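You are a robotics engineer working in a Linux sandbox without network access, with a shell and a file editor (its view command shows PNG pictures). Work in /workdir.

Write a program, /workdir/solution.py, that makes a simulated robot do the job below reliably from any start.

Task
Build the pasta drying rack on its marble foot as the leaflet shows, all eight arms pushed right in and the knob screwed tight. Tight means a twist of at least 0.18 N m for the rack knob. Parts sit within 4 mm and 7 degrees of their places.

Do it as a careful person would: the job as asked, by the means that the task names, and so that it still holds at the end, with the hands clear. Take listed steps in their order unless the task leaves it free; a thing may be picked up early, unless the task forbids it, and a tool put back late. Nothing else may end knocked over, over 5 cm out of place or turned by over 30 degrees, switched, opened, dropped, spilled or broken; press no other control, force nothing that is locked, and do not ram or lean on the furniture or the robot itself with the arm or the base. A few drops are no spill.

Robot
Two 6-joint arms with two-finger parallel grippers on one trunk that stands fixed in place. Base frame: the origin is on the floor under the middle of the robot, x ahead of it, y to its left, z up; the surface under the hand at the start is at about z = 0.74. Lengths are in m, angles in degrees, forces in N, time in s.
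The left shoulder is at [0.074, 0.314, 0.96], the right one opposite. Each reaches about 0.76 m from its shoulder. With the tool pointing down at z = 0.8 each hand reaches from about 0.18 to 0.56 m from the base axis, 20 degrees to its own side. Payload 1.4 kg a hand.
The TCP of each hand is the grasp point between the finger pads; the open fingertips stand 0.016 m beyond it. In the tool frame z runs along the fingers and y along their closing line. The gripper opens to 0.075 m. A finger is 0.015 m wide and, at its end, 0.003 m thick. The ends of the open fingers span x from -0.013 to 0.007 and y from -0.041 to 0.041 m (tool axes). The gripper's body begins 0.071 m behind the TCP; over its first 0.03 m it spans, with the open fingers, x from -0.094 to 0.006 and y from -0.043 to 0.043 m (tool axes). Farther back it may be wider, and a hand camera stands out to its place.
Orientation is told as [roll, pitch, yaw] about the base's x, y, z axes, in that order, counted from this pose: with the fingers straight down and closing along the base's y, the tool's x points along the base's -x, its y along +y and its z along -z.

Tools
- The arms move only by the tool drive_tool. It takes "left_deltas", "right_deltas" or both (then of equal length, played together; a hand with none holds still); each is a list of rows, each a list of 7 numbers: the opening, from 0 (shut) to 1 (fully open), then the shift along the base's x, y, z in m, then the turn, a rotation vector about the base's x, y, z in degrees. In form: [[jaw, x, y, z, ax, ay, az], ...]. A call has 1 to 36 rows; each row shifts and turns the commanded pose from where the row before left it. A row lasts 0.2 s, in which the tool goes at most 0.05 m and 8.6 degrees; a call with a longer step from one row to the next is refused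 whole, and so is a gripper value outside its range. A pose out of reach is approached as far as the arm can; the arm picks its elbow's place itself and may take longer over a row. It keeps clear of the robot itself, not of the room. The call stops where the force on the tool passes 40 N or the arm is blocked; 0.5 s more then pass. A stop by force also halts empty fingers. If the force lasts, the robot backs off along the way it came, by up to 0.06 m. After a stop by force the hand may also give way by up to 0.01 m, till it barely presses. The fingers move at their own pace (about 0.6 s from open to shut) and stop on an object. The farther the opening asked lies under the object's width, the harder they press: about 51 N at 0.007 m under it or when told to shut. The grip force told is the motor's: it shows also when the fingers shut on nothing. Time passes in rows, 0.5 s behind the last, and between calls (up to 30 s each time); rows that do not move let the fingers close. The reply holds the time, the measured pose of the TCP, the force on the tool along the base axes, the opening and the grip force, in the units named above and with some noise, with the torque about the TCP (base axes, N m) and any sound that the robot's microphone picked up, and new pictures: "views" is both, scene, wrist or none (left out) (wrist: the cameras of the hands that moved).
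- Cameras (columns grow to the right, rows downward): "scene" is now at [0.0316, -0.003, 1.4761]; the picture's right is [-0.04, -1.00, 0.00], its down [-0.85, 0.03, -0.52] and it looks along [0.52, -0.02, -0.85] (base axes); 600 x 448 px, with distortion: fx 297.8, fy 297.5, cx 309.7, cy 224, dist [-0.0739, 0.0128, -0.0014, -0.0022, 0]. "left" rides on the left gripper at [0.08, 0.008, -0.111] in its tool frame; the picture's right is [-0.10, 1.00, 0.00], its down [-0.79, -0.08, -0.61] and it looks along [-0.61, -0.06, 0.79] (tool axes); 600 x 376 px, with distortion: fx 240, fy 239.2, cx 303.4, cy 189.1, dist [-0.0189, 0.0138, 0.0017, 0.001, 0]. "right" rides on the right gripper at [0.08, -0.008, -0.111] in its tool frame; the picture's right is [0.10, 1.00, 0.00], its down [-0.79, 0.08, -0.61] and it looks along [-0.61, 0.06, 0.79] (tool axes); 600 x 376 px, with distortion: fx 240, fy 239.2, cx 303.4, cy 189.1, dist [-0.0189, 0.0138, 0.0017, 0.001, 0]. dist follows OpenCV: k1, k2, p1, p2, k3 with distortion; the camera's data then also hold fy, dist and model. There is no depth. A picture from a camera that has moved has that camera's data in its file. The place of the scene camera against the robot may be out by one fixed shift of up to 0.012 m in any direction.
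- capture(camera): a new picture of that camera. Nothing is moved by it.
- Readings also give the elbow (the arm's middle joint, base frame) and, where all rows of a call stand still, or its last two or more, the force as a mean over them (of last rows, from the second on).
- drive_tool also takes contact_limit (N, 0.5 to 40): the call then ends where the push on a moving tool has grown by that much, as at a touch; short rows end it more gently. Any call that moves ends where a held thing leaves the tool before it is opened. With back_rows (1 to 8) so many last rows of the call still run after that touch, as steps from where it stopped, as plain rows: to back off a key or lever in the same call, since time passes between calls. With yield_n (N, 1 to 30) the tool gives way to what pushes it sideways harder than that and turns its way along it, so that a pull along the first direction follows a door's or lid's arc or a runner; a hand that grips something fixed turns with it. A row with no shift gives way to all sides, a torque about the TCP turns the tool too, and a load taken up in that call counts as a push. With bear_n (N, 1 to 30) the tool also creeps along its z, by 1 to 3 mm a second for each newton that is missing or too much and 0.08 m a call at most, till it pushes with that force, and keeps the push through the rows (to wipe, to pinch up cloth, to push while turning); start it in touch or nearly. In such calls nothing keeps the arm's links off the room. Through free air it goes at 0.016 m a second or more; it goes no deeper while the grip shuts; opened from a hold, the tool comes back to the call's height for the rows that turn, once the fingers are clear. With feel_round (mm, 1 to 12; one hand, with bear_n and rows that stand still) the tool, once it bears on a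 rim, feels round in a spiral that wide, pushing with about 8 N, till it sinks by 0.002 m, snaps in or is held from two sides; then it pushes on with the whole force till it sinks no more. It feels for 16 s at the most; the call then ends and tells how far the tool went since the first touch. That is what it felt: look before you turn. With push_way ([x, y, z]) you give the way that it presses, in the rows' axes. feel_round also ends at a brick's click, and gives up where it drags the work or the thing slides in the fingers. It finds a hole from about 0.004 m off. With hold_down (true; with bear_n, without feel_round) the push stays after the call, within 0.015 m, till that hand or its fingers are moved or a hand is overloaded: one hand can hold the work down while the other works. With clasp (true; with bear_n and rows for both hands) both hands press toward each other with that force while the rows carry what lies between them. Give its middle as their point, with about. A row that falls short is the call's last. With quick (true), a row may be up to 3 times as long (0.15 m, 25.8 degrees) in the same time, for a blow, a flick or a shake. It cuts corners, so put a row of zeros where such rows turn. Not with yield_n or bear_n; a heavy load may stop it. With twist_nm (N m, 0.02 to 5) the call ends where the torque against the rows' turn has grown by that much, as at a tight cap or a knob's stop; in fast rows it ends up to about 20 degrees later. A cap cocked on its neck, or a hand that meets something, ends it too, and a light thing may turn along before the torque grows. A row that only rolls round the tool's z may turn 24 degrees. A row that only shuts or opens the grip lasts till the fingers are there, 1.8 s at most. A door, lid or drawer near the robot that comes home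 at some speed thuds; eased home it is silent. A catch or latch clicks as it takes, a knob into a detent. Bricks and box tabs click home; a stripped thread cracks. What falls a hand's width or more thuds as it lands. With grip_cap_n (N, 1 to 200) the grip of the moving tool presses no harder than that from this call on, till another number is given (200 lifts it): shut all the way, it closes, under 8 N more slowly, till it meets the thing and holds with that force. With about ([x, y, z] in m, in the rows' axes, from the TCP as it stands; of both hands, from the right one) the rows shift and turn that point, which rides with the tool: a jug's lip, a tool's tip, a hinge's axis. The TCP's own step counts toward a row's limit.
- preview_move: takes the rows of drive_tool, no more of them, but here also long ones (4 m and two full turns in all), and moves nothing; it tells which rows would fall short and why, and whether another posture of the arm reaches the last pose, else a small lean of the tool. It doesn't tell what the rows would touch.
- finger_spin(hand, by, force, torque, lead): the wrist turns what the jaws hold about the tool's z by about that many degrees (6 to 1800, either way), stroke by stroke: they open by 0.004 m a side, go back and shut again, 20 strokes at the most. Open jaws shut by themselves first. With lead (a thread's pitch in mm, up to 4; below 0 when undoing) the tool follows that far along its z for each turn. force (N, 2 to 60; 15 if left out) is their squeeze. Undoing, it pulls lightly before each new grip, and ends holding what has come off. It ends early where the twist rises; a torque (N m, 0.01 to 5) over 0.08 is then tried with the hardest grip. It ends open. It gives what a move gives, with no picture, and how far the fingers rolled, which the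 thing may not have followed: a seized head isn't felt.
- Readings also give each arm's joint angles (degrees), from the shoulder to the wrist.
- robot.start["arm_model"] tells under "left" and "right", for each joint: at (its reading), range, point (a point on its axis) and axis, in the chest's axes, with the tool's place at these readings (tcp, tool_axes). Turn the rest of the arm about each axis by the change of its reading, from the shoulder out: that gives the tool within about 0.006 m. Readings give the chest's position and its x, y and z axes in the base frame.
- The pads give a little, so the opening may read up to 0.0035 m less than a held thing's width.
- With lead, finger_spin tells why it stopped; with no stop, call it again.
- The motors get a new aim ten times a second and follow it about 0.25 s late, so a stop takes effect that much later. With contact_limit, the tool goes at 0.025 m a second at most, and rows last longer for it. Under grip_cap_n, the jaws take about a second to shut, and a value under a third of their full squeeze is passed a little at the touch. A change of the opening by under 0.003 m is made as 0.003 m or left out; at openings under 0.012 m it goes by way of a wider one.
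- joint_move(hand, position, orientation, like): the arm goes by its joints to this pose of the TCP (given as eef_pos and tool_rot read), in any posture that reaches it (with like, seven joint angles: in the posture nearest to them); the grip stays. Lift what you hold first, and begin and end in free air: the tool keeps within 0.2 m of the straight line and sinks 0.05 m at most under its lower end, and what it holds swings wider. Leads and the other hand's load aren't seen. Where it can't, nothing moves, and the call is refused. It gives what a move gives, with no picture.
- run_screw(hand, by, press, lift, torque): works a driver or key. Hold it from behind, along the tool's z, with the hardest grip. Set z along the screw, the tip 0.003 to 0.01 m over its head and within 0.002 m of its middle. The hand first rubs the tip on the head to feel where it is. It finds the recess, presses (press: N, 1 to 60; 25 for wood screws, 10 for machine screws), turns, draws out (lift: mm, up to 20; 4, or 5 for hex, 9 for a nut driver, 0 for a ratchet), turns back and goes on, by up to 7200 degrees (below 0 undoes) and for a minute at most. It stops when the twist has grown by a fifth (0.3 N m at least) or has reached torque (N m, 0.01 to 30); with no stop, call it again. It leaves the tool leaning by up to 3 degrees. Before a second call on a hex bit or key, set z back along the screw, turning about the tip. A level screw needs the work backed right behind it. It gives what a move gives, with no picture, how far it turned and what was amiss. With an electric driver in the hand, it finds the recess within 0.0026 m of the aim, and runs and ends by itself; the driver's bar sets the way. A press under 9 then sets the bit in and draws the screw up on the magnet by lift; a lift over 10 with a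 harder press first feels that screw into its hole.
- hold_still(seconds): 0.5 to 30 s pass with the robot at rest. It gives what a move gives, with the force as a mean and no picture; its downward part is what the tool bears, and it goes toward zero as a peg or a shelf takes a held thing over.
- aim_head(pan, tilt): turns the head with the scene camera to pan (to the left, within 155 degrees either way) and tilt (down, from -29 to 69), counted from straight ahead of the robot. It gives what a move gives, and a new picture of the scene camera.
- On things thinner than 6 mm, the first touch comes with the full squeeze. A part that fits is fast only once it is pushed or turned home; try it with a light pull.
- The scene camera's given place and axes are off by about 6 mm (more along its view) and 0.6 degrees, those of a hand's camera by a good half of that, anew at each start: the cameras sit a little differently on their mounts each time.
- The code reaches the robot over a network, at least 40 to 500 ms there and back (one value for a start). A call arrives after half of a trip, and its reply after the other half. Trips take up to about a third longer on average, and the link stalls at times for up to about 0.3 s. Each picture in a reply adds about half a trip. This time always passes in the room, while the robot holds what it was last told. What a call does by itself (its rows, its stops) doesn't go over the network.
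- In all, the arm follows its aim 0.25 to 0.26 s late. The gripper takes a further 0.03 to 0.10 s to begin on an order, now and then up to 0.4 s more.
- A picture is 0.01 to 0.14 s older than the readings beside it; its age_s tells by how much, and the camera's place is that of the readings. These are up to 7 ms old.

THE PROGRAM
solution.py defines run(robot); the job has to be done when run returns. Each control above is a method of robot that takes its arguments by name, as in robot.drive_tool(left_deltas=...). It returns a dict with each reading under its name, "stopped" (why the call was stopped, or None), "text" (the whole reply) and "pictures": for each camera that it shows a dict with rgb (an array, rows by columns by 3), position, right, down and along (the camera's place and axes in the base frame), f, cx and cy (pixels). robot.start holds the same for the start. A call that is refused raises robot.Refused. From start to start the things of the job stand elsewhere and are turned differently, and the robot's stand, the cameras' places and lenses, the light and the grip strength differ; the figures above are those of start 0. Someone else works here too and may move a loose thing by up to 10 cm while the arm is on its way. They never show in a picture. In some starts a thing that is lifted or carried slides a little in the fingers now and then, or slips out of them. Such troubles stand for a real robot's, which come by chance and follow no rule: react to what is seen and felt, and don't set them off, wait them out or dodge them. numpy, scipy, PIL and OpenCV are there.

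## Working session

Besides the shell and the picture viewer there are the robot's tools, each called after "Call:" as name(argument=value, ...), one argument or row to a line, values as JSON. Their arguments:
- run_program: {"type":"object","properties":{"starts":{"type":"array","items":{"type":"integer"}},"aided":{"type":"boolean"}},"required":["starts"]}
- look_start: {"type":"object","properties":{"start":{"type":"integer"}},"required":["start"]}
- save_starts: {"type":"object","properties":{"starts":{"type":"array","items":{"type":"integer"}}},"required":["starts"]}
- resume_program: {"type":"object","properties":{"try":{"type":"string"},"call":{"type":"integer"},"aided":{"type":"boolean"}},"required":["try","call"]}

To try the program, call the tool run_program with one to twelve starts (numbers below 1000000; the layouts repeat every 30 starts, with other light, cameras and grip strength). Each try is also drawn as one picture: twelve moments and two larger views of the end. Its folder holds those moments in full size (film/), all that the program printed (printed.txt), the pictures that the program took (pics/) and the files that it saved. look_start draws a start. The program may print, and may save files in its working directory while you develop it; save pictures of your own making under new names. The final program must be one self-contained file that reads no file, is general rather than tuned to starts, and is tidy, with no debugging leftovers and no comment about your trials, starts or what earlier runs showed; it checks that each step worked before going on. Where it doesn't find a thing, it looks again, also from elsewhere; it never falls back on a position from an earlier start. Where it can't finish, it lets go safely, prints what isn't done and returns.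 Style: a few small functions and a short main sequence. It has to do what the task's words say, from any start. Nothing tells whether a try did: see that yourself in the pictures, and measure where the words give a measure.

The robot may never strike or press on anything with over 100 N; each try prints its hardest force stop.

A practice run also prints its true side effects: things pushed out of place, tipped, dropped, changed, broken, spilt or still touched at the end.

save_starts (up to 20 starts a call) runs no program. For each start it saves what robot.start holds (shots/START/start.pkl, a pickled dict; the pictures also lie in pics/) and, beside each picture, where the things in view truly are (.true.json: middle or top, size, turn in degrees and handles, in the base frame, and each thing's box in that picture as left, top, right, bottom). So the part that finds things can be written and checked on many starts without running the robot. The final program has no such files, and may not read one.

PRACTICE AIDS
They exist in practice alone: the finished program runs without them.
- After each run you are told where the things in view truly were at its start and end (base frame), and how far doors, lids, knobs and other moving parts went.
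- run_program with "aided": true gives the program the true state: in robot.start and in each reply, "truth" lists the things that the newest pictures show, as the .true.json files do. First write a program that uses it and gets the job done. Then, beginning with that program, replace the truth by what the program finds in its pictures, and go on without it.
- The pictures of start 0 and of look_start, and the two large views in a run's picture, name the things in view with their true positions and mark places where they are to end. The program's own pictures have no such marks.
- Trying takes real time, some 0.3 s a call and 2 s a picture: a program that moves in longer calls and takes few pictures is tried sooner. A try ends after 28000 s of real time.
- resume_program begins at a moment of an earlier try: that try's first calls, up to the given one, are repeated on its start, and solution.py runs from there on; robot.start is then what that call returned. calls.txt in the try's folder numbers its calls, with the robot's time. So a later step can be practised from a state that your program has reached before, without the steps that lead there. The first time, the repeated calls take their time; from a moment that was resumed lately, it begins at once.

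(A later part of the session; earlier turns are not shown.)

```bash
cd /workdir && cp solution.py final_v2.py && rm -rf src_old9 && cp -r src src_old9
```

```text
(no output)
```

Call:
run_program(
  starts=[1081,1083,1084,1086,1088,1090,1092,1096,1097,1098,1106,1108],
)

```text
start 1081: the program ran to its end; ended at 1659 s after 842 calls; force stops 0; side effects: none; picture: runs/043_start1081/film.png
truly, at the start (base frame, m): marble foot middle [0.501, -0.14, 0.766], turned -106.0 degrees; rack post middle [0.443, -0.377, 0.772], turned -84.0 degrees; light hub middle [0.587, -0.288, 0.755], turned -95.0 degrees; rack arm middle [0.321, 0.218, 0.764], turned -100.0 degrees; rack arm middle [0.356, 0.212, 0.764], turned -100.0 degrees; rack arm middle [0.396, 0.205, 0.764], turned -100.0 degrees; rack arm middle [0.433, 0.199, 0.764], turned -100.0 degrees; dark hub middle [0.493, -0.517, 0.763], turned -84.0 degrees; rack arm middle [0.471, 0.192, 0.764], turned -100.0 degrees; rack arm middle [0.508, 0.186, 0.764], turned -100.0 degrees; rack arm middle [0.546, 0.18, 0.764], turned -100.0 degrees; rack arm middle [0.583, 0.173, 0.764], turned -100.0 degrees; wooden spacer middle [0.305, -0.52, 0.768], turned 119.0 degrees; wooden washer middle [0.417, -0.515, 0.76], turned 96.0 degrees; rack knob middle [0.292, -0.447, 0.763], turned -113.0 degrees; hub board middle [0.451, -0.451, 0.753], turned -84.0 degrees
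truly, at the end (base frame, m): marble foot middle [0.46, -0.128, 0.766], turned 158.0 degrees; rack post middle [0.46, -0.128, 0.906], turned 158.0 degrees; light hub middle [0.46, -0.129, 0.942], turned 157.0 degrees; rack arm middle [0.545, -0.166, 0.939], turned 156.0 degrees; rack arm middle [0.425, -0.215, 0.939], turned 68.0 degrees; rack arm middle [0.374, -0.093, 0.939], turned -22.0 degrees; rack arm middle [0.496, -0.043, 0.939], turned -114.0 degrees; dark hub middle [0.46, -0.128, 1.012], turned -110.0 degrees; rack arm middle [0.544, -0.088, 1.009], turned -154.0 degrees; rack arm middle [0.502, -0.211, 1.009], turned 117.0 degrees; rack arm middle [0.376, -0.166, 1.009], turned 24.0 degrees; rack arm middle [0.42, -0.045, 1.009], turned -64.0 degrees; wooden spacer middle [0.46, -0.129, 0.977], turned 38.0 degrees; wooden washer middle [0.46, -0.128, 1.031], turned 76.0 degrees; rack knob middle [0.46, -0.128, 1.05], turned 29.0 degrees; hub board middle [0.451, -0.451, 0.753], turned -84.0 degrees
The rack is built: all eight arms are in and the knob is tight.

start 1083: the program ran to its end; ended at 1653 s after 833 calls; force stops 0; side effects: none; picture: runs/043_start1083/film.png
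truly, at the start (base frame, m): marble foot middle [0.55, -0.052, 0.766], turned -100.0 degrees; rack post middle [0.444, -0.3, 0.772], turned -91.0 degrees; light hub middle [0.749, -0.363, 0.755], turned 39.0 degrees; rack arm middle [0.327, 0.287, 0.764], turned -109.0 degrees; rack arm middle [0.361, 0.276, 0.764], turned -109.0 degrees; rack arm middle [0.399, 0.263, 0.764], turned -109.0 degrees; rack arm middle [0.435, 0.251, 0.764], turned -109.0 degrees; dark hub middle [0.477, -0.446, 0.763], turned -91.0 degrees; rack arm middle [0.471, 0.239, 0.764], turned -109.0 degrees; rack arm middle [0.507, 0.227, 0.764], turned -109.0 degrees; rack arm middle [0.543, 0.214, 0.764], turned -109.0 degrees; rack arm middle [0.579, 0.202, 0.764], turned -109.0 degrees; wooden spacer middle [0.451, -0.367, 0.768], turned -177.0 degrees; wooden washer middle [0.403, -0.434, 0.76], turned 89.0 degrees; rack knob middle [0.334, -0.432, 0.763], turned -16.0 degrees; hub board middle [0.444, -0.375, 0.753], turned -91.0 degrees
truly, at the end (base frame, m): marble foot middle [0.441, -0.054, 0.766], turned 163.0 degrees; rack post middle [0.441, -0.053, 0.906], turned 162.0 degrees; light hub middle [0.441, -0.054, 0.942], turned -18.0 degrees; rack arm middle [0.529, -0.086, 0.939], turned -21.0 degrees; rack arm middle [0.415, -0.143, 0.939], turned -106.0 degrees; rack arm middle [0.353, -0.025, 0.939], turned 162.0 degrees; rack arm middle [0.472, 0.033, 0.939], turned 70.0 degrees; dark hub middle [0.441, -0.054, 1.012], turned 163.0 degrees; rack arm middle [0.521, -0.007, 1.009], turned 31.0 degrees; rack arm middle [0.487, -0.134, 1.009], turned -60.0 degrees; rack arm middle [0.361, -0.1, 1.009], turned 31.0 degrees; rack arm middle [0.398, 0.028, 1.009], turned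 -63.0 degrees; wooden spacer middle [0.441, -0.054, 0.977], turned 138.0 degrees; wooden washer middle [0.441, -0.054, 1.031], turned -171.0 degrees; rack knob middle [0.441, -0.054, 1.05], turned 133.0 degrees; hub board middle [0.444, -0.375, 0.753], turned -91.0 degrees
The rack is built: all eight arms are in and the knob is tight.

start 1084: the program ran to its end; ended at 1501 s after 817 calls; force stops 0; side effects: none; picture: runs/043_start1084/film.png
truly, at the start (base frame, m): marble foot middle [0.509, -0.047, 0.766], turned -61.0 degrees; rack post middle [0.45, -0.255, 0.772], turned -90.0 degrees; light hub middle [0.754, -0.275, 0.755], turned 146.0 degrees; rack arm middle [0.341, 0.325, 0.764], turned -100.0 degrees; rack arm middle [0.377, 0.319, 0.764], turned -100.0 degrees; rack arm middle [0.416, 0.312, 0.764], turned -100.0 degrees; rack arm middle [0.454, 0.306, 0.764], turned -100.0 degrees; dark hub middle [0.485, -0.4, 0.763], turned -90.0 degrees; rack arm middle [0.491, 0.299, 0.764], turned -100.0 degrees; rack arm middle [0.529, 0.293, 0.764], turned -100.0 degrees; rack arm middle [0.566, 0.286, 0.764], turned -100.0 degrees; rack arm middle [0.603, 0.28, 0.764], turned -100.0 degrees; wooden spacer middle [0.473, -0.307, 0.768], turned 179.0 degrees; wooden washer middle [0.41, -0.39, 0.76], turned 90.0 degrees; rack knob middle [0.279, -0.344, 0.76], turned -83.0 degrees; hub board middle [0.45, -0.33, 0.753], turned -90.0 degrees
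truly, at the end (base frame, m): marble foot middle [0.454, -0.034, 0.766], turned 167.0 degrees; rack post middle [0.454, -0.033, 0.906], turned 166.0 degrees; light hub middle [0.454, -0.033, 0.942], turned 77.0 degrees; rack arm middle [0.545, -0.053, 0.939], turned -12.0 degrees; rack arm middle [0.436, -0.124, 0.939], turned -101.0 degrees; rack arm middle [0.364, -0.015, 0.939], turned 169.0 degrees; rack arm middle [0.474, 0.057, 0.939], turned 78.0 degrees; dark hub middle [0.454, -0.034, 1.012], turned 168.0 degrees; rack arm middle [0.532, 0.017, 1.009], turned 34.0 degrees; rack arm middle [0.506, -0.11, 1.009], turned -56.0 degrees; rack arm middle [0.376, -0.082, 1.009], turned -148.0 degrees; rack arm middle [0.407, 0.046, 1.009], turned 121.0 degrees; wooden spacer middle [0.455, -0.034, 0.977], turned 133.0 degrees; wooden washer middle [0.454, -0.033, 1.031], turned 138.0 degrees; rack knob middle [0.454, -0.033, 1.05], turned 41.0 degrees; hub board middle [0.45, -0.33, 0.753], turned -90.0 degrees
The rack is built: all eight arms are in and the knob is tight.

start 1086: the program ran to its end; ended at 1411 s after 827 calls; force stops 0; side effects: none; picture: runs/043_start1086/film.png
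truly, at the start (base frame, m): marble foot middle [0.49, 0.037, 0.766], turned -69.0 degrees; rack post middle [0.45, -0.205, 0.772], turned -90.0 degrees; light hub middle [0.684, -0.313, 0.755], turned -155.0 degrees; rack arm middle [0.325, 0.355, 0.764], turned -103.0 degrees; rack arm middle [0.36, 0.347, 0.764], turned -103.0 degrees; rack arm middle [0.399, 0.338, 0.764], turned -103.0 degrees; rack arm middle [0.436, 0.33, 0.764], turned -103.0 degrees; dark hub middle [0.508, -0.265, 0.763], turned -5.0 degrees; rack arm middle [0.473, 0.321, 0.764], turned -103.0 degrees; rack arm middle [0.51, 0.313, 0.764], turned -103.0 degrees; rack arm middle [0.547, 0.304, 0.764], turned -103.0 degrees; rack arm middle [0.584, 0.296, 0.764], turned -103.0 degrees; wooden spacer middle [0.276, -0.334, 0.764], turned -135.0 degrees; wooden washer middle [0.41, -0.34, 0.76], turned 90.0 degrees; rack knob middle [0.347, -0.259, 0.763], turned -54.0 degrees; arm board middle [0.453, 0.326, 0.751], turned -103.0 degrees
truly, at the end (base frame, m): marble foot middle [0.461, -0.033, 0.766], turned 166.0 degrees; rack post middle [0.461, -0.033, 0.906], turned 165.0 degrees; light hub middle [0.46, -0.033, 0.942], turned 75.0 degrees; rack arm middle [0.551, -0.055, 0.939], turned -13.0 degrees; rack arm middle [0.439, -0.123, 0.939], turned -103.0 degrees; rack arm middle [0.37, -0.011, 0.939], turned 167.0 degrees; rack arm middle [0.485, 0.057, 0.939], turned 75.0 degrees; dark hub middle [0.461, -0.033, 1.012], turned -105.0 degrees; rack arm middle [0.54, 0.016, 1.009], turned 32.0 degrees; rack arm middle [0.51, -0.111, 1.009], turned -58.0 degrees; rack arm middle [0.382, -0.082, 1.009], turned -147.0 degrees; rack arm middle [0.413, 0.047, 1.009], turned 121.0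 degrees; wooden spacer middle [0.461, -0.033, 0.977], turned -124.0 degrees; wooden washer middle [0.461, -0.033, 1.031], turned 104.0 degrees; rack knob middle [0.461, -0.033, 1.05], turned -53.0 degrees; arm board middle [0.455, 0.325, 0.751], turned -103.0 degrees
The rack is built: all eight arms are in and the knob is tight.

start 1088: the program ran to its end; ended at 1476 s after 788 calls; force stops 0; side effects: none; picture: runs/043_start1088/film.png
truly, at the start (base frame, m): marble foot middle [0.552, -0.047, 0.766], turned -106.0 degrees; rack post middle [0.454, -0.28, 0.772], turned -93.0 degrees; light hub middle [0.578, -0.416, 0.763], turned -35.0 degrees; rack arm middle [0.319, 0.265, 0.764], turned -77.0 degrees; rack arm middle [0.354, 0.273, 0.764], turned -77.0 degrees; rack arm middle [0.393, 0.282, 0.764], turned -77.0 degrees; rack arm middle [0.43, 0.29, 0.764], turned -77.0 degrees; dark hub middle [0.325, -0.424, 0.763], turned -128.0 degrees; rack arm middle [0.467, 0.299, 0.764], turned -77.0 degrees; rack arm middle [0.504, 0.308, 0.764], turned -77.0 degrees; rack arm middle [0.542, 0.316, 0.764], turned -77.0 degrees; rack arm middle [0.579, 0.325, 0.764], turned -77.0 degrees; wooden spacer middle [0.458, -0.2, 0.76], turned -160.0 degrees; wooden washer middle [0.407, -0.413, 0.76], turned 87.0 degrees; rack knob middle [0.302, -0.326, 0.763], turned -21.0 degrees; hub board middle [0.45, -0.355, 0.753], turned -93.0 degrees
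truly, at the end (base frame, m): marble foot middle [0.448, -0.034, 0.766], turned 78.0 degrees; rack post middle [0.448, -0.034, 0.906], turned 167.0 degrees; light hub middle [0.448, -0.034, 0.942], turned 167.0 degrees; rack arm middle [0.538, -0.057, 0.939], turned 166.0 degrees; rack arm middle [0.428, -0.125, 0.939], turned 77.0 degrees; rack arm middle [0.358, -0.013, 0.939], turned -13.0 degrees; rack arm middle [0.47, 0.056, 0.939], turned -104.0 degrees; dark hub middle [0.448, -0.034, 1.012], turned -101.0 degrees; rack arm middle [0.524, 0.019, 1.009], turned -145.0 degrees; rack arm middle [0.502, -0.109, 1.009], turned 125.0 degrees; rack arm middle [0.373, -0.087, 1.009], turned 36.0 degrees; rack arm middle [0.395, 0.042, 1.009], turned -55.0 degrees; wooden spacer middle [0.449, -0.034, 0.977], turned 67.0 degrees; wooden washer middle [0.449, -0.034, 1.031], turned 76.0 degrees; rack knob middle [0.448, -0.034, 1.05], turned -8.0 degrees; hub board middle [0.45, -0.355, 0.753], turned -93.0 degrees
The rack is built: all eight arms are in and the knob is tight.

start 1090: the program ran to its end; ended at 1319 s after 777 calls; force stops 0; side effects: none; picture: runs/043_start1090/film.png
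truly, at the start (base frame, m): marble foot middle [0.515, -0.223, 0.766], turned -83.0 degrees; rack post middle [0.472, -0.396, 0.772], turned -94.0 degrees; light hub middle [0.641, -0.556, 0.76], turned 87.0 degrees; rack arm middle [0.313, 0.137, 0.764], turned -81.0 degrees; rack arm middle [0.348, 0.143, 0.764], turned -81.0 degrees; rack arm middle [0.388, 0.149, 0.764], turned -81.0 degrees; rack arm middle [0.426, 0.154, 0.764], turned -81.0 degrees; dark hub middle [0.496, -0.543, 0.763], turned -94.0 degrees; rack arm middle [0.463, 0.16, 0.764], turned -81.0 degrees; rack arm middle [0.501, 0.166, 0.764], turned -81.0 degrees; rack arm middle [0.538, 0.172, 0.764], turned -81.0 degrees; rack arm middle [0.576, 0.177, 0.764], turned -81.0 degrees; wooden spacer middle [0.313, -0.544, 0.768], turned -31.0 degrees; wooden washer middle [0.422, -0.528, 0.76], turned 86.0 degrees; rack knob middle [0.355, -0.492, 0.763], turned 86.0 degrees; arm board middle [0.443, 0.157, 0.751], turned -81.0 degrees
truly, at the end (base frame, m): marble foot middle [0.446, -0.132, 0.766], turned 158.0 degrees; rack post middle [0.446, -0.132, 0.906], turned 157.0 degrees; light hub middle [0.446, -0.133, 0.942], turned -24.0 degrees; rack arm middle [0.53, -0.171, 0.939], turned 156.0 degrees; rack arm middle [0.41, -0.218, 0.939], turned 67.0 degrees; rack arm middle [0.361, -0.096, 0.939], turned -24.0 degrees; rack arm middle [0.483, -0.048, 0.939], turned -114.0 degrees; dark hub middle [0.446, -0.132, 1.012], turned 159.0 degrees; rack arm middle [0.53, -0.093, 1.009], turned -155.0 degrees; rack arm middle [0.485, -0.216, 1.009], turned 115.0 degrees; rack arm middle [0.362, -0.172, 1.009], turned 26.0 degrees; rack arm middle [0.409, -0.047, 1.009], turned -67.0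 degrees; wooden spacer middle [0.446, -0.132, 0.977], turned -81.0 degrees; wooden washer middle [0.446, -0.133, 1.031], turned 124.0 degrees; rack knob middle [0.446, -0.132, 1.05], turned -148.0 degrees; hub board middle [0.467, -0.471, 0.753], turned -94.0 degrees
The rack is built: all eight arms are in and the knob is tight.

start 1092: the program ran to its end; ended at 1625 s after 845 calls; force stops 0; side effects: none; picture: runs/043_start1092/film.png
truly, at the start (base frame, m): marble foot middle [0.513, -0.135, 0.766], turned -79.0 degrees; rack post middle [0.52, -0.368, 0.772], turned -94.0 degrees; light hub middle [0.694, -0.454, 0.76], turned 33.0 degrees; rack arm middle [0.392, 0.142, 0.764], turned -98.0 degrees; rack arm middle [0.427, 0.137, 0.764], turned -98.0 degrees; rack arm middle [0.467, 0.132, 0.764], turned -98.0 degrees; rack arm middle [0.505, 0.127, 0.764], turned -98.0 degrees; dark hub middle [0.546, -0.515, 0.763], turned -94.0 degrees; rack arm middle [0.542, 0.122, 0.764], turned -98.0 degrees; rack arm middle [0.58, 0.117, 0.764], turned -98.0 degrees; rack arm middle [0.618, 0.112, 0.764], turned -98.0 degrees; rack arm middle [0.655, 0.107, 0.764], turned -98.0 degrees; wooden spacer middle [0.527, -0.303, 0.76], turned -4.0 degrees; wooden washer middle [0.471, -0.5, 0.76], turned 86.0 degrees; rack knob middle [0.394, -0.424, 0.763], turned -86.0 degrees; hub board middle [0.515, -0.443, 0.753], turned -94.0 degrees
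truly, at the end (base frame, m): marble foot middle [0.451, -0.128, 0.766], turned 158.0 degrees; rack post middle [0.451, -0.128, 0.906], turned 156.0 degrees; light hub middle [0.451, -0.129, 0.942], turned -25.0 degrees; rack arm middle [0.534, -0.17, 0.939], turned 153.0 degrees; rack arm middle [0.414, -0.214, 0.939], turned 67.0 degrees; rack arm middle [0.367, -0.091, 0.939], turned -24.0 degrees; rack arm middle [0.49, -0.045, 0.939], turned -115.0 degrees; dark hub middle [0.451, -0.128, 1.012], turned 158.0 degrees; rack arm middle [0.536, -0.09, 1.009], turned -155.0 degrees; rack arm middle [0.488, -0.213, 1.009], turned 113.0 degrees; rack arm middle [0.367, -0.167, 1.009], turned 25.0 degrees; rack arm middle [0.416, -0.043, 1.009], turned -68.0 degrees; wooden spacer middle [0.451, -0.128, 0.977], turned -118.0 degrees; wooden washer middle [0.452, -0.129, 1.031], turned -175.0 degrees; rack knob middle [0.451, -0.128, 1.05], turned 9.0 degrees; hub board middle [0.515, -0.443, 0.753], turned -94.0 degrees
The rack is built: all eight arms are in and the knob is tight.

start 1096: the program ran to its end; ended at 1518 s after 810 calls; force stops 0; side effects: none; picture: runs/043_start1096/film.png
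truly, at the start (base frame, m): marble foot middle [0.503, -0.001, 0.766], turned 104.0 degrees; rack post middle [0.508, -0.325, 0.772], turned -89.0 degrees; light hub middle [0.608, -0.221, 0.755], turned 52.0 degrees; rack arm middle [0.36, 0.231, 0.764], turned -91.0 degrees; rack arm middle [0.396, 0.23, 0.764], turned -91.0 degrees; rack arm middle [0.436, 0.229, 0.764], turned -91.0 degrees; rack arm middle [0.474, 0.228, 0.764], turned -91.0 degrees; dark hub middle [0.546, -0.469, 0.763], turned -89.0 degrees; rack arm middle [0.512, 0.227, 0.764], turned -91.0 degrees; rack arm middle [0.55, 0.227, 0.764], turned -91.0 degrees; rack arm middle [0.588, 0.226, 0.764], turned -91.0 degrees; rack arm middle [0.626, 0.225, 0.764], turned -91.0 degrees; wooden spacer middle [0.471, -0.398, 0.768], turned 105.0 degrees; wooden washer middle [0.471, -0.46, 0.76], turned 91.0 degrees; rack knob middle [0.389, -0.391, 0.763], turned 96.0 degrees; hub board middle [0.51, -0.4, 0.753], turned -89.0 degrees
truly, at the end (base frame, m): marble foot middle [0.449, -0.076, 0.766], turned -17.0 degrees; rack post middle [0.449, -0.076, 0.906], turned 162.0 degrees; light hub middle [0.449, -0.076, 0.942], turned -18.0 degrees; rack arm middle [0.537, -0.105, 0.939], turned 162.0 degrees; rack arm middle [0.422, -0.165, 0.939], turned 74.0 degrees; rack arm middle [0.36, -0.048, 0.939], turned -17.0 degrees; rack arm middle [0.478, 0.012, 0.939], turned -109.0 degrees; dark hub middle [0.449, -0.076, 1.012], turned 165.0 degrees; rack arm middle [0.529, -0.028, 1.008], turned -149.0 degrees; rack arm middle [0.497, -0.155, 1.009], turned 122.0 degrees; rack arm middle [0.368, -0.12, 1.009], turned 28.0 degrees; rack arm middle [0.401, 0.004, 1.009], turned -59.0 degrees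; wooden spacer middle [0.449, -0.076, 0.977], turned -1.0 degrees; wooden washer middle [0.448, -0.076, 1.031], turned 103.0 degrees; rack knob middle [0.449, -0.076, 1.05], turned 122.0 degrees; hub board middle [0.51, -0.4, 0.753], turned -89.0 degrees
The rack is built: all eight arms are in and the knob is tight.

start 1097: the program ran to its end; ended at 1488 s after 919 calls; force stops 0; side effects: none; picture: runs/043_start1097/film.png
truly, at the start (base frame, m): marble foot middle [0.486, -0.157, 0.766], turned -55.0 degrees; rack post middle [0.5, -0.405, 0.772], turned -90.0 degrees; light hub middle [0.625, -0.56, 0.763], turned 50.0 degrees; rack arm middle [0.387, 0.131, 0.764], turned -92.0 degrees; rack arm middle [0.423, 0.129, 0.764], turned -92.0 degrees; rack arm middle [0.463, 0.128, 0.764], turned -92.0 degrees; rack arm middle [0.501, 0.126, 0.764], turned -92.0 degrees; dark hub middle [0.366, -0.571, 0.763], turned 82.0 degrees; rack arm middle [0.539, 0.124, 0.764], turned -92.0 degrees; rack arm middle [0.577, 0.123, 0.764], turned -92.0 degrees; rack arm middle [0.615, 0.121, 0.764], turned -92.0 degrees; rack arm middle [0.653, 0.12, 0.764], turned -92.0 degrees; wooden spacer middle [0.52, -0.475, 0.768], turned -142.0 degrees; wooden washer middle [0.46, -0.54, 0.76], turned 90.0 degrees; rack knob middle [0.381, -0.335, 0.755], turned 57.0 degrees; hub board middle [0.5, -0.48, 0.753], turned -90.0 degrees
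truly, at the end (base frame, m): marble foot middle [0.454, -0.126, 0.766], turned 158.0 degrees; rack post middle [0.454, -0.126, 0.906], turned 157.0 degrees; light hub middle [0.454, -0.127, 0.942], turned -113.0 degrees; rack arm middle [0.54, -0.163, 0.939], turned 157.0 degrees; rack arm middle [0.419, -0.213, 0.939], turned 68.0 degrees; rack arm middle [0.368, -0.092, 0.939], turned -21.0 degrees; rack arm middle [0.49, -0.041, 0.939], turned -113.0 degrees; dark hub middle [0.454, -0.126, 1.012], turned 69.0 degrees; rack arm middle [0.538, -0.086, 1.009], turned -154.0 degrees; rack arm middle [0.494, -0.21, 1.009], turned 116.0 degrees; rack arm middle [0.369, -0.163, 1.009], turned 23.0 degrees; rack arm middle [0.417, -0.042, 1.009], turned -66.0 degrees; wooden spacer middle [0.454, -0.126, 0.977], turned 168.0 degrees; wooden washer middle [0.455, -0.126, 1.031], turned -174.0 degrees; rack knob middle [0.454, -0.126, 1.05], turned 79.0 degrees; hub board middle [0.5, -0.48, 0.753], turned -90.0 degrees
The rack is built: all eight arms are in and the knob is tight.

start 1098: the program ran to its end; ended at 1610 s after 781 calls; force stops 0; side effects: none; picture: runs/043_start1098/film.png
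truly, at the start (base frame, m): marble foot middle [0.496, -0.022, 0.766], turned 18.0 degrees; rack post middle [0.487, -0.285, 0.772], turned -91.0 degrees; light hub middle [0.753, -0.282, 0.755], turned -92.0 degrees; rack arm middle [0.388, 0.309, 0.764], turned -101.0 degrees; rack arm middle [0.423, 0.302, 0.764], turned -101.0 degrees; rack arm middle [0.463, 0.295, 0.764], turned -101.0 degrees; rack arm middle [0.5, 0.288, 0.764], turned -101.0 degrees; dark hub middle [0.52, -0.431, 0.763], turned -91.0 degrees; rack arm middle [0.537, 0.281, 0.764], turned -101.0 degrees; rack arm middle [0.575, 0.274, 0.764], turned -101.0 degrees; rack arm middle [0.612, 0.267, 0.764], turned -101.0 degrees; rack arm middle [0.649, 0.26, 0.764], turned -101.0 degrees; wooden spacer middle [0.488, -0.348, 0.768], turned 101.0 degrees; wooden washer middle [0.445, -0.42, 0.76], turned 89.0 degrees; rack knob middle [0.333, -0.388, 0.763], turned -163.0 degrees; hub board middle [0.486, -0.36, 0.753], turned -91.0 degrees
truly, at the end (base frame, m): marble foot middle [0.448, -0.033, 0.766], turned -105.0 degrees; rack post middle [0.449, -0.032, 0.906], turned 165.0 degrees; light hub middle [0.449, -0.033, 0.942], turned 164.0 degrees; rack arm middle [0.538, -0.059, 0.939], turned -16.0 degrees; rack arm middle [0.425, -0.123, 0.939], turned -104.0 degrees; rack arm middle [0.359, -0.009, 0.939], turned 165.0 degrees; rack arm middle [0.473, 0.056, 0.939], turned 74.0 degrees; dark hub middle [0.449, -0.033, 1.012], turned 164.0 degrees; rack arm middle [0.53, 0.013, 1.009], turned 29.0 degrees; rack arm middle [0.492, -0.115, 1.009], turned -62.0 degrees; rack arm middle [0.37, -0.081, 1.009], turned -148.0 degrees; rack arm middle [0.405, 0.048, 1.009], turned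 118.0 degrees; wooden spacer middle [0.448, -0.032, 0.977], turned 29.0 degrees; wooden washer middle [0.449, -0.033, 1.031], turned 163.0 degrees; rack knob middle [0.449, -0.032, 1.05], turned -131.0 degrees; hub board middle [0.486, -0.36, 0.753], turned -91.0 degrees
The rack is built: all eight arms are in and the knob is tight.

start 1106: the program ran to its end; ended at 1506 s after 885 calls; force stops 0; side effects: none; picture: runs/043_start1106/film.png
truly, at the start (base frame, m): marble foot middle [0.551, -0.082, 0.766], turned -103.0 degrees; rack post middle [0.452, -0.372, 0.772], turned -93.0 degrees; light hub middle [0.582, -0.459, 0.763], turned -93.0 degrees; rack arm middle [0.326, 0.23, 0.764], turned -90.0 degrees; rack arm middle [0.361, 0.23, 0.764], turned -90.0 degrees; rack arm middle [0.402, 0.23, 0.764], turned -90.0 degrees; rack arm middle [0.44, 0.23, 0.764], turned -90.0 degrees; dark hub middle [0.479, -0.519, 0.763], turned -93.0 degrees; rack arm middle [0.478, 0.23, 0.764], turned -90.0 degrees; rack arm middle [0.516, 0.231, 0.764], turned -90.0 degrees; rack arm middle [0.554, 0.231, 0.764], turned -90.0 degrees; rack arm middle [0.592, 0.231, 0.764], turned -90.0 degrees; wooden spacer middle [0.307, -0.292, 0.76], turned 154.0 degrees; wooden washer middle [0.405, -0.505, 0.76], turned 87.0 degrees; rack knob middle [0.345, -0.42, 0.763], turned -112.0 degrees; hub board middle [0.448, -0.447, 0.753], turned -93.0 degrees
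truly, at the end (base frame, m): marble foot middle [0.448, -0.095, 0.766], turned 159.0 degrees; rack post middle [0.448, -0.094, 0.906], turned 157.0 degrees; light hub middle [0.448, -0.095, 0.942], turned 158.0 degrees; rack arm middle [0.534, -0.129, 0.939], turned 158.0 degrees; rack arm middle [0.415, -0.182, 0.939], turned 69.0 degrees; rack arm middle [0.361, -0.061, 0.939], turned -21.0 degrees; rack arm middle [0.483, -0.009, 0.939], turned -113.0 degrees; dark hub middle [0.448, -0.095, 1.012], turned 158.0 degrees; rack arm middle [0.532, -0.056, 1.009], turned -155.0 degrees; rack arm middle [0.487, -0.179, 1.009], turned 115.0 degrees; rack arm middle [0.364, -0.134, 1.009], turned 26.0 degrees; rack arm middle [0.409, -0.011, 1.009], turned -65.0 degrees; wooden spacer middle [0.448, -0.094, 0.977], turned 39.0 degrees; wooden washer middle [0.448, -0.095, 1.031], turned -177.0 degrees; rack knob middle [0.448, -0.094, 1.05], turned 10.0 degrees; hub board middle [0.448, -0.447, 0.753], turned -93.0 degrees
The rack is built: all eight arms are in and the knob is tight.

start 1108: the program ran to its end; ended at 1526 s after 778 calls; force stops 0; side effects: none; picture: runs/043_start1108/film.png
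truly, at the start (base frame, m): marble foot middle [0.495, -0.003, 0.766], turned -84.0 degrees; rack post middle [0.497, -0.326, 0.772], turned -94.0 degrees; light hub middle [0.774, -0.323, 0.755], turned -54.0 degrees; rack arm middle [0.375, 0.211, 0.764], turned -79.0 degrees; rack arm middle [0.41, 0.218, 0.764], turned -79.0 degrees; rack arm middle [0.45, 0.226, 0.764], turned -79.0 degrees; rack arm middle [0.487, 0.234, 0.764], turned -79.0 degrees; dark hub middle [0.523, -0.473, 0.763], turned -94.0 degrees; rack arm middle [0.524, 0.241, 0.764], turned -79.0 degrees; rack arm middle [0.561, 0.249, 0.764], turned -79.0 degrees; rack arm middle [0.599, 0.256, 0.764], turned -79.0 degrees; rack arm middle [0.636, 0.263, 0.764], turned -79.0 degrees; wooden spacer middle [0.496, -0.246, 0.76], turned 174.0 degrees; wooden washer middle [0.449, -0.458, 0.76], turned 86.0 degrees; rack knob middle [0.352, -0.439, 0.763], turned 109.0 degrees; hub board middle [0.492, -0.4, 0.753], turned -94.0 degrees
truly, at the end (base frame, m): marble foot middle [0.452, -0.075, 0.766], turned 164.0 degrees; rack post middle [0.452, -0.075, 0.906], turned 162.0 degrees; light hub middle [0.451, -0.075, 0.942], turned -107.0 degrees; rack arm middle [0.54, -0.102, 0.939], turned 163.0 degrees; rack arm middle [0.426, -0.164, 0.939], turned 74.0 degrees; rack arm middle [0.362, -0.049, 0.939], turned -16.0 degrees; rack arm middle [0.479, 0.013, 0.939], turned -107.0 degrees; dark hub middle [0.452, -0.075, 1.012], turned 74.0 degrees; rack arm middle [0.531, -0.027, 1.009], turned -148.0 degrees; rack arm middle [0.497, -0.156, 1.009], turned 120.0 degrees; rack arm middle [0.372, -0.121, 1.009], turned 30.0 degrees; rack arm middle [0.407, 0.006, 1.009], turned -61.0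 degrees; wooden spacer middle [0.452, -0.074, 0.977], turned 65.0 degrees; wooden washer middle [0.452, -0.074, 1.031], turned 131.0 degrees; rack knob middle [0.452, -0.075, 1.05], turned -131.0 degrees; hub board middle [0.492, -0.4, 0.753], turned -94.0 degrees
The rack is built: all eight arms are in and the knob is tight.
```

```bash
cd /workdir && cmp solution.py final_v2.py && echo same && wc -l solution.py && grep -nE "open\(|pickle|truth|\.json|imwrite|np\.save|np\.load" solution.py | head; ls -d runs/043_* ; ls runs/043_start1096 | head -20; for d in runs/043_*; do echo "== $d"; cat $d/printed.txt | tail -5; done
```

```text
same
1860 solution.py
runs/043_start1081
runs/043_start1083
runs/043_start1084
runs/043_start1086
runs/043_start1088
runs/043_start1090
runs/043_start1092
runs/043_start1096
runs/043_start1097
runs/043_start1098
runs/043_start1106
runs/043_start1108
calls.txt
film
film.png
pics
printed.txt
solution.py
== runs/043_start1081
The rack is built: all eight arms are in and the knob is tight.
== runs/043_start1083
The rack is built: all eight arms are in and the knob is tight.
== runs/043_start1084
The rack is built: all eight arms are in and the knob is tight.
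== runs/043_start1086
The rack is built: all eight arms are in and the knob is tight.
== runs/043_start1088
The rack is built: all eight arms are in and the knob is tight.
== runs/043_start1090
The rack is built: all eight arms are in and the knob is tight.
== runs/043_start1092
The rack is built: all eight arms are in and the knob is tight.
== runs/043_start1096
The rack is built: all eight arms are in and the knob is tight.
== runs/043_start1097
The rack is built: all eight arms are in and the knob is tight.
== runs/043_start1098
The rack is built: all eight arms are in and the knob is tight.
== runs/043_start1106
The rack is built: all eight arms are in and the knob is tight.
== runs/043_start1108
The rack is built: all eight arms are in and the knob is tight.
```

View /workdir/runs/043_start1096/film.png

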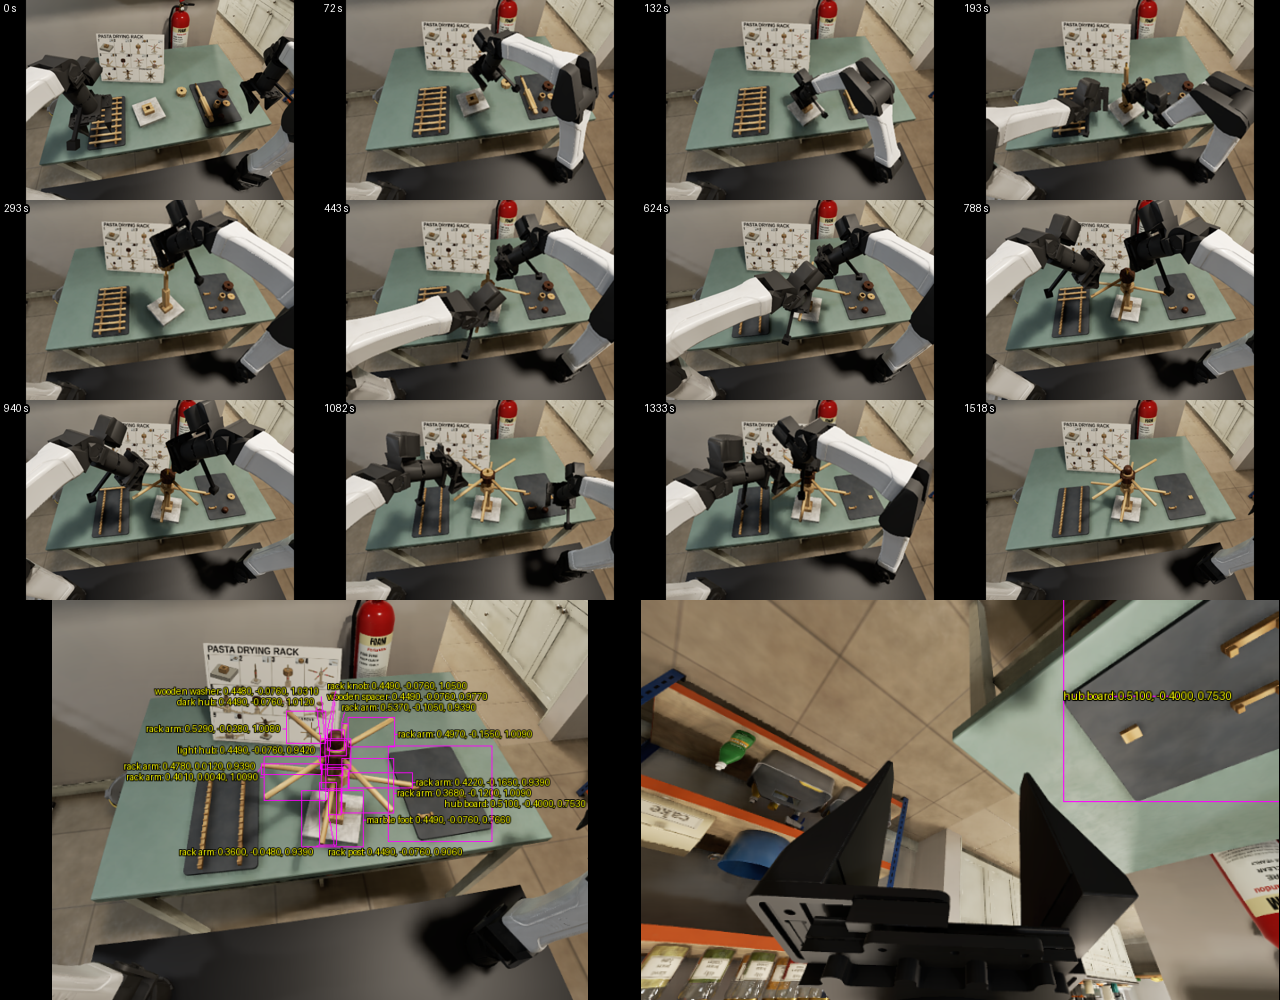

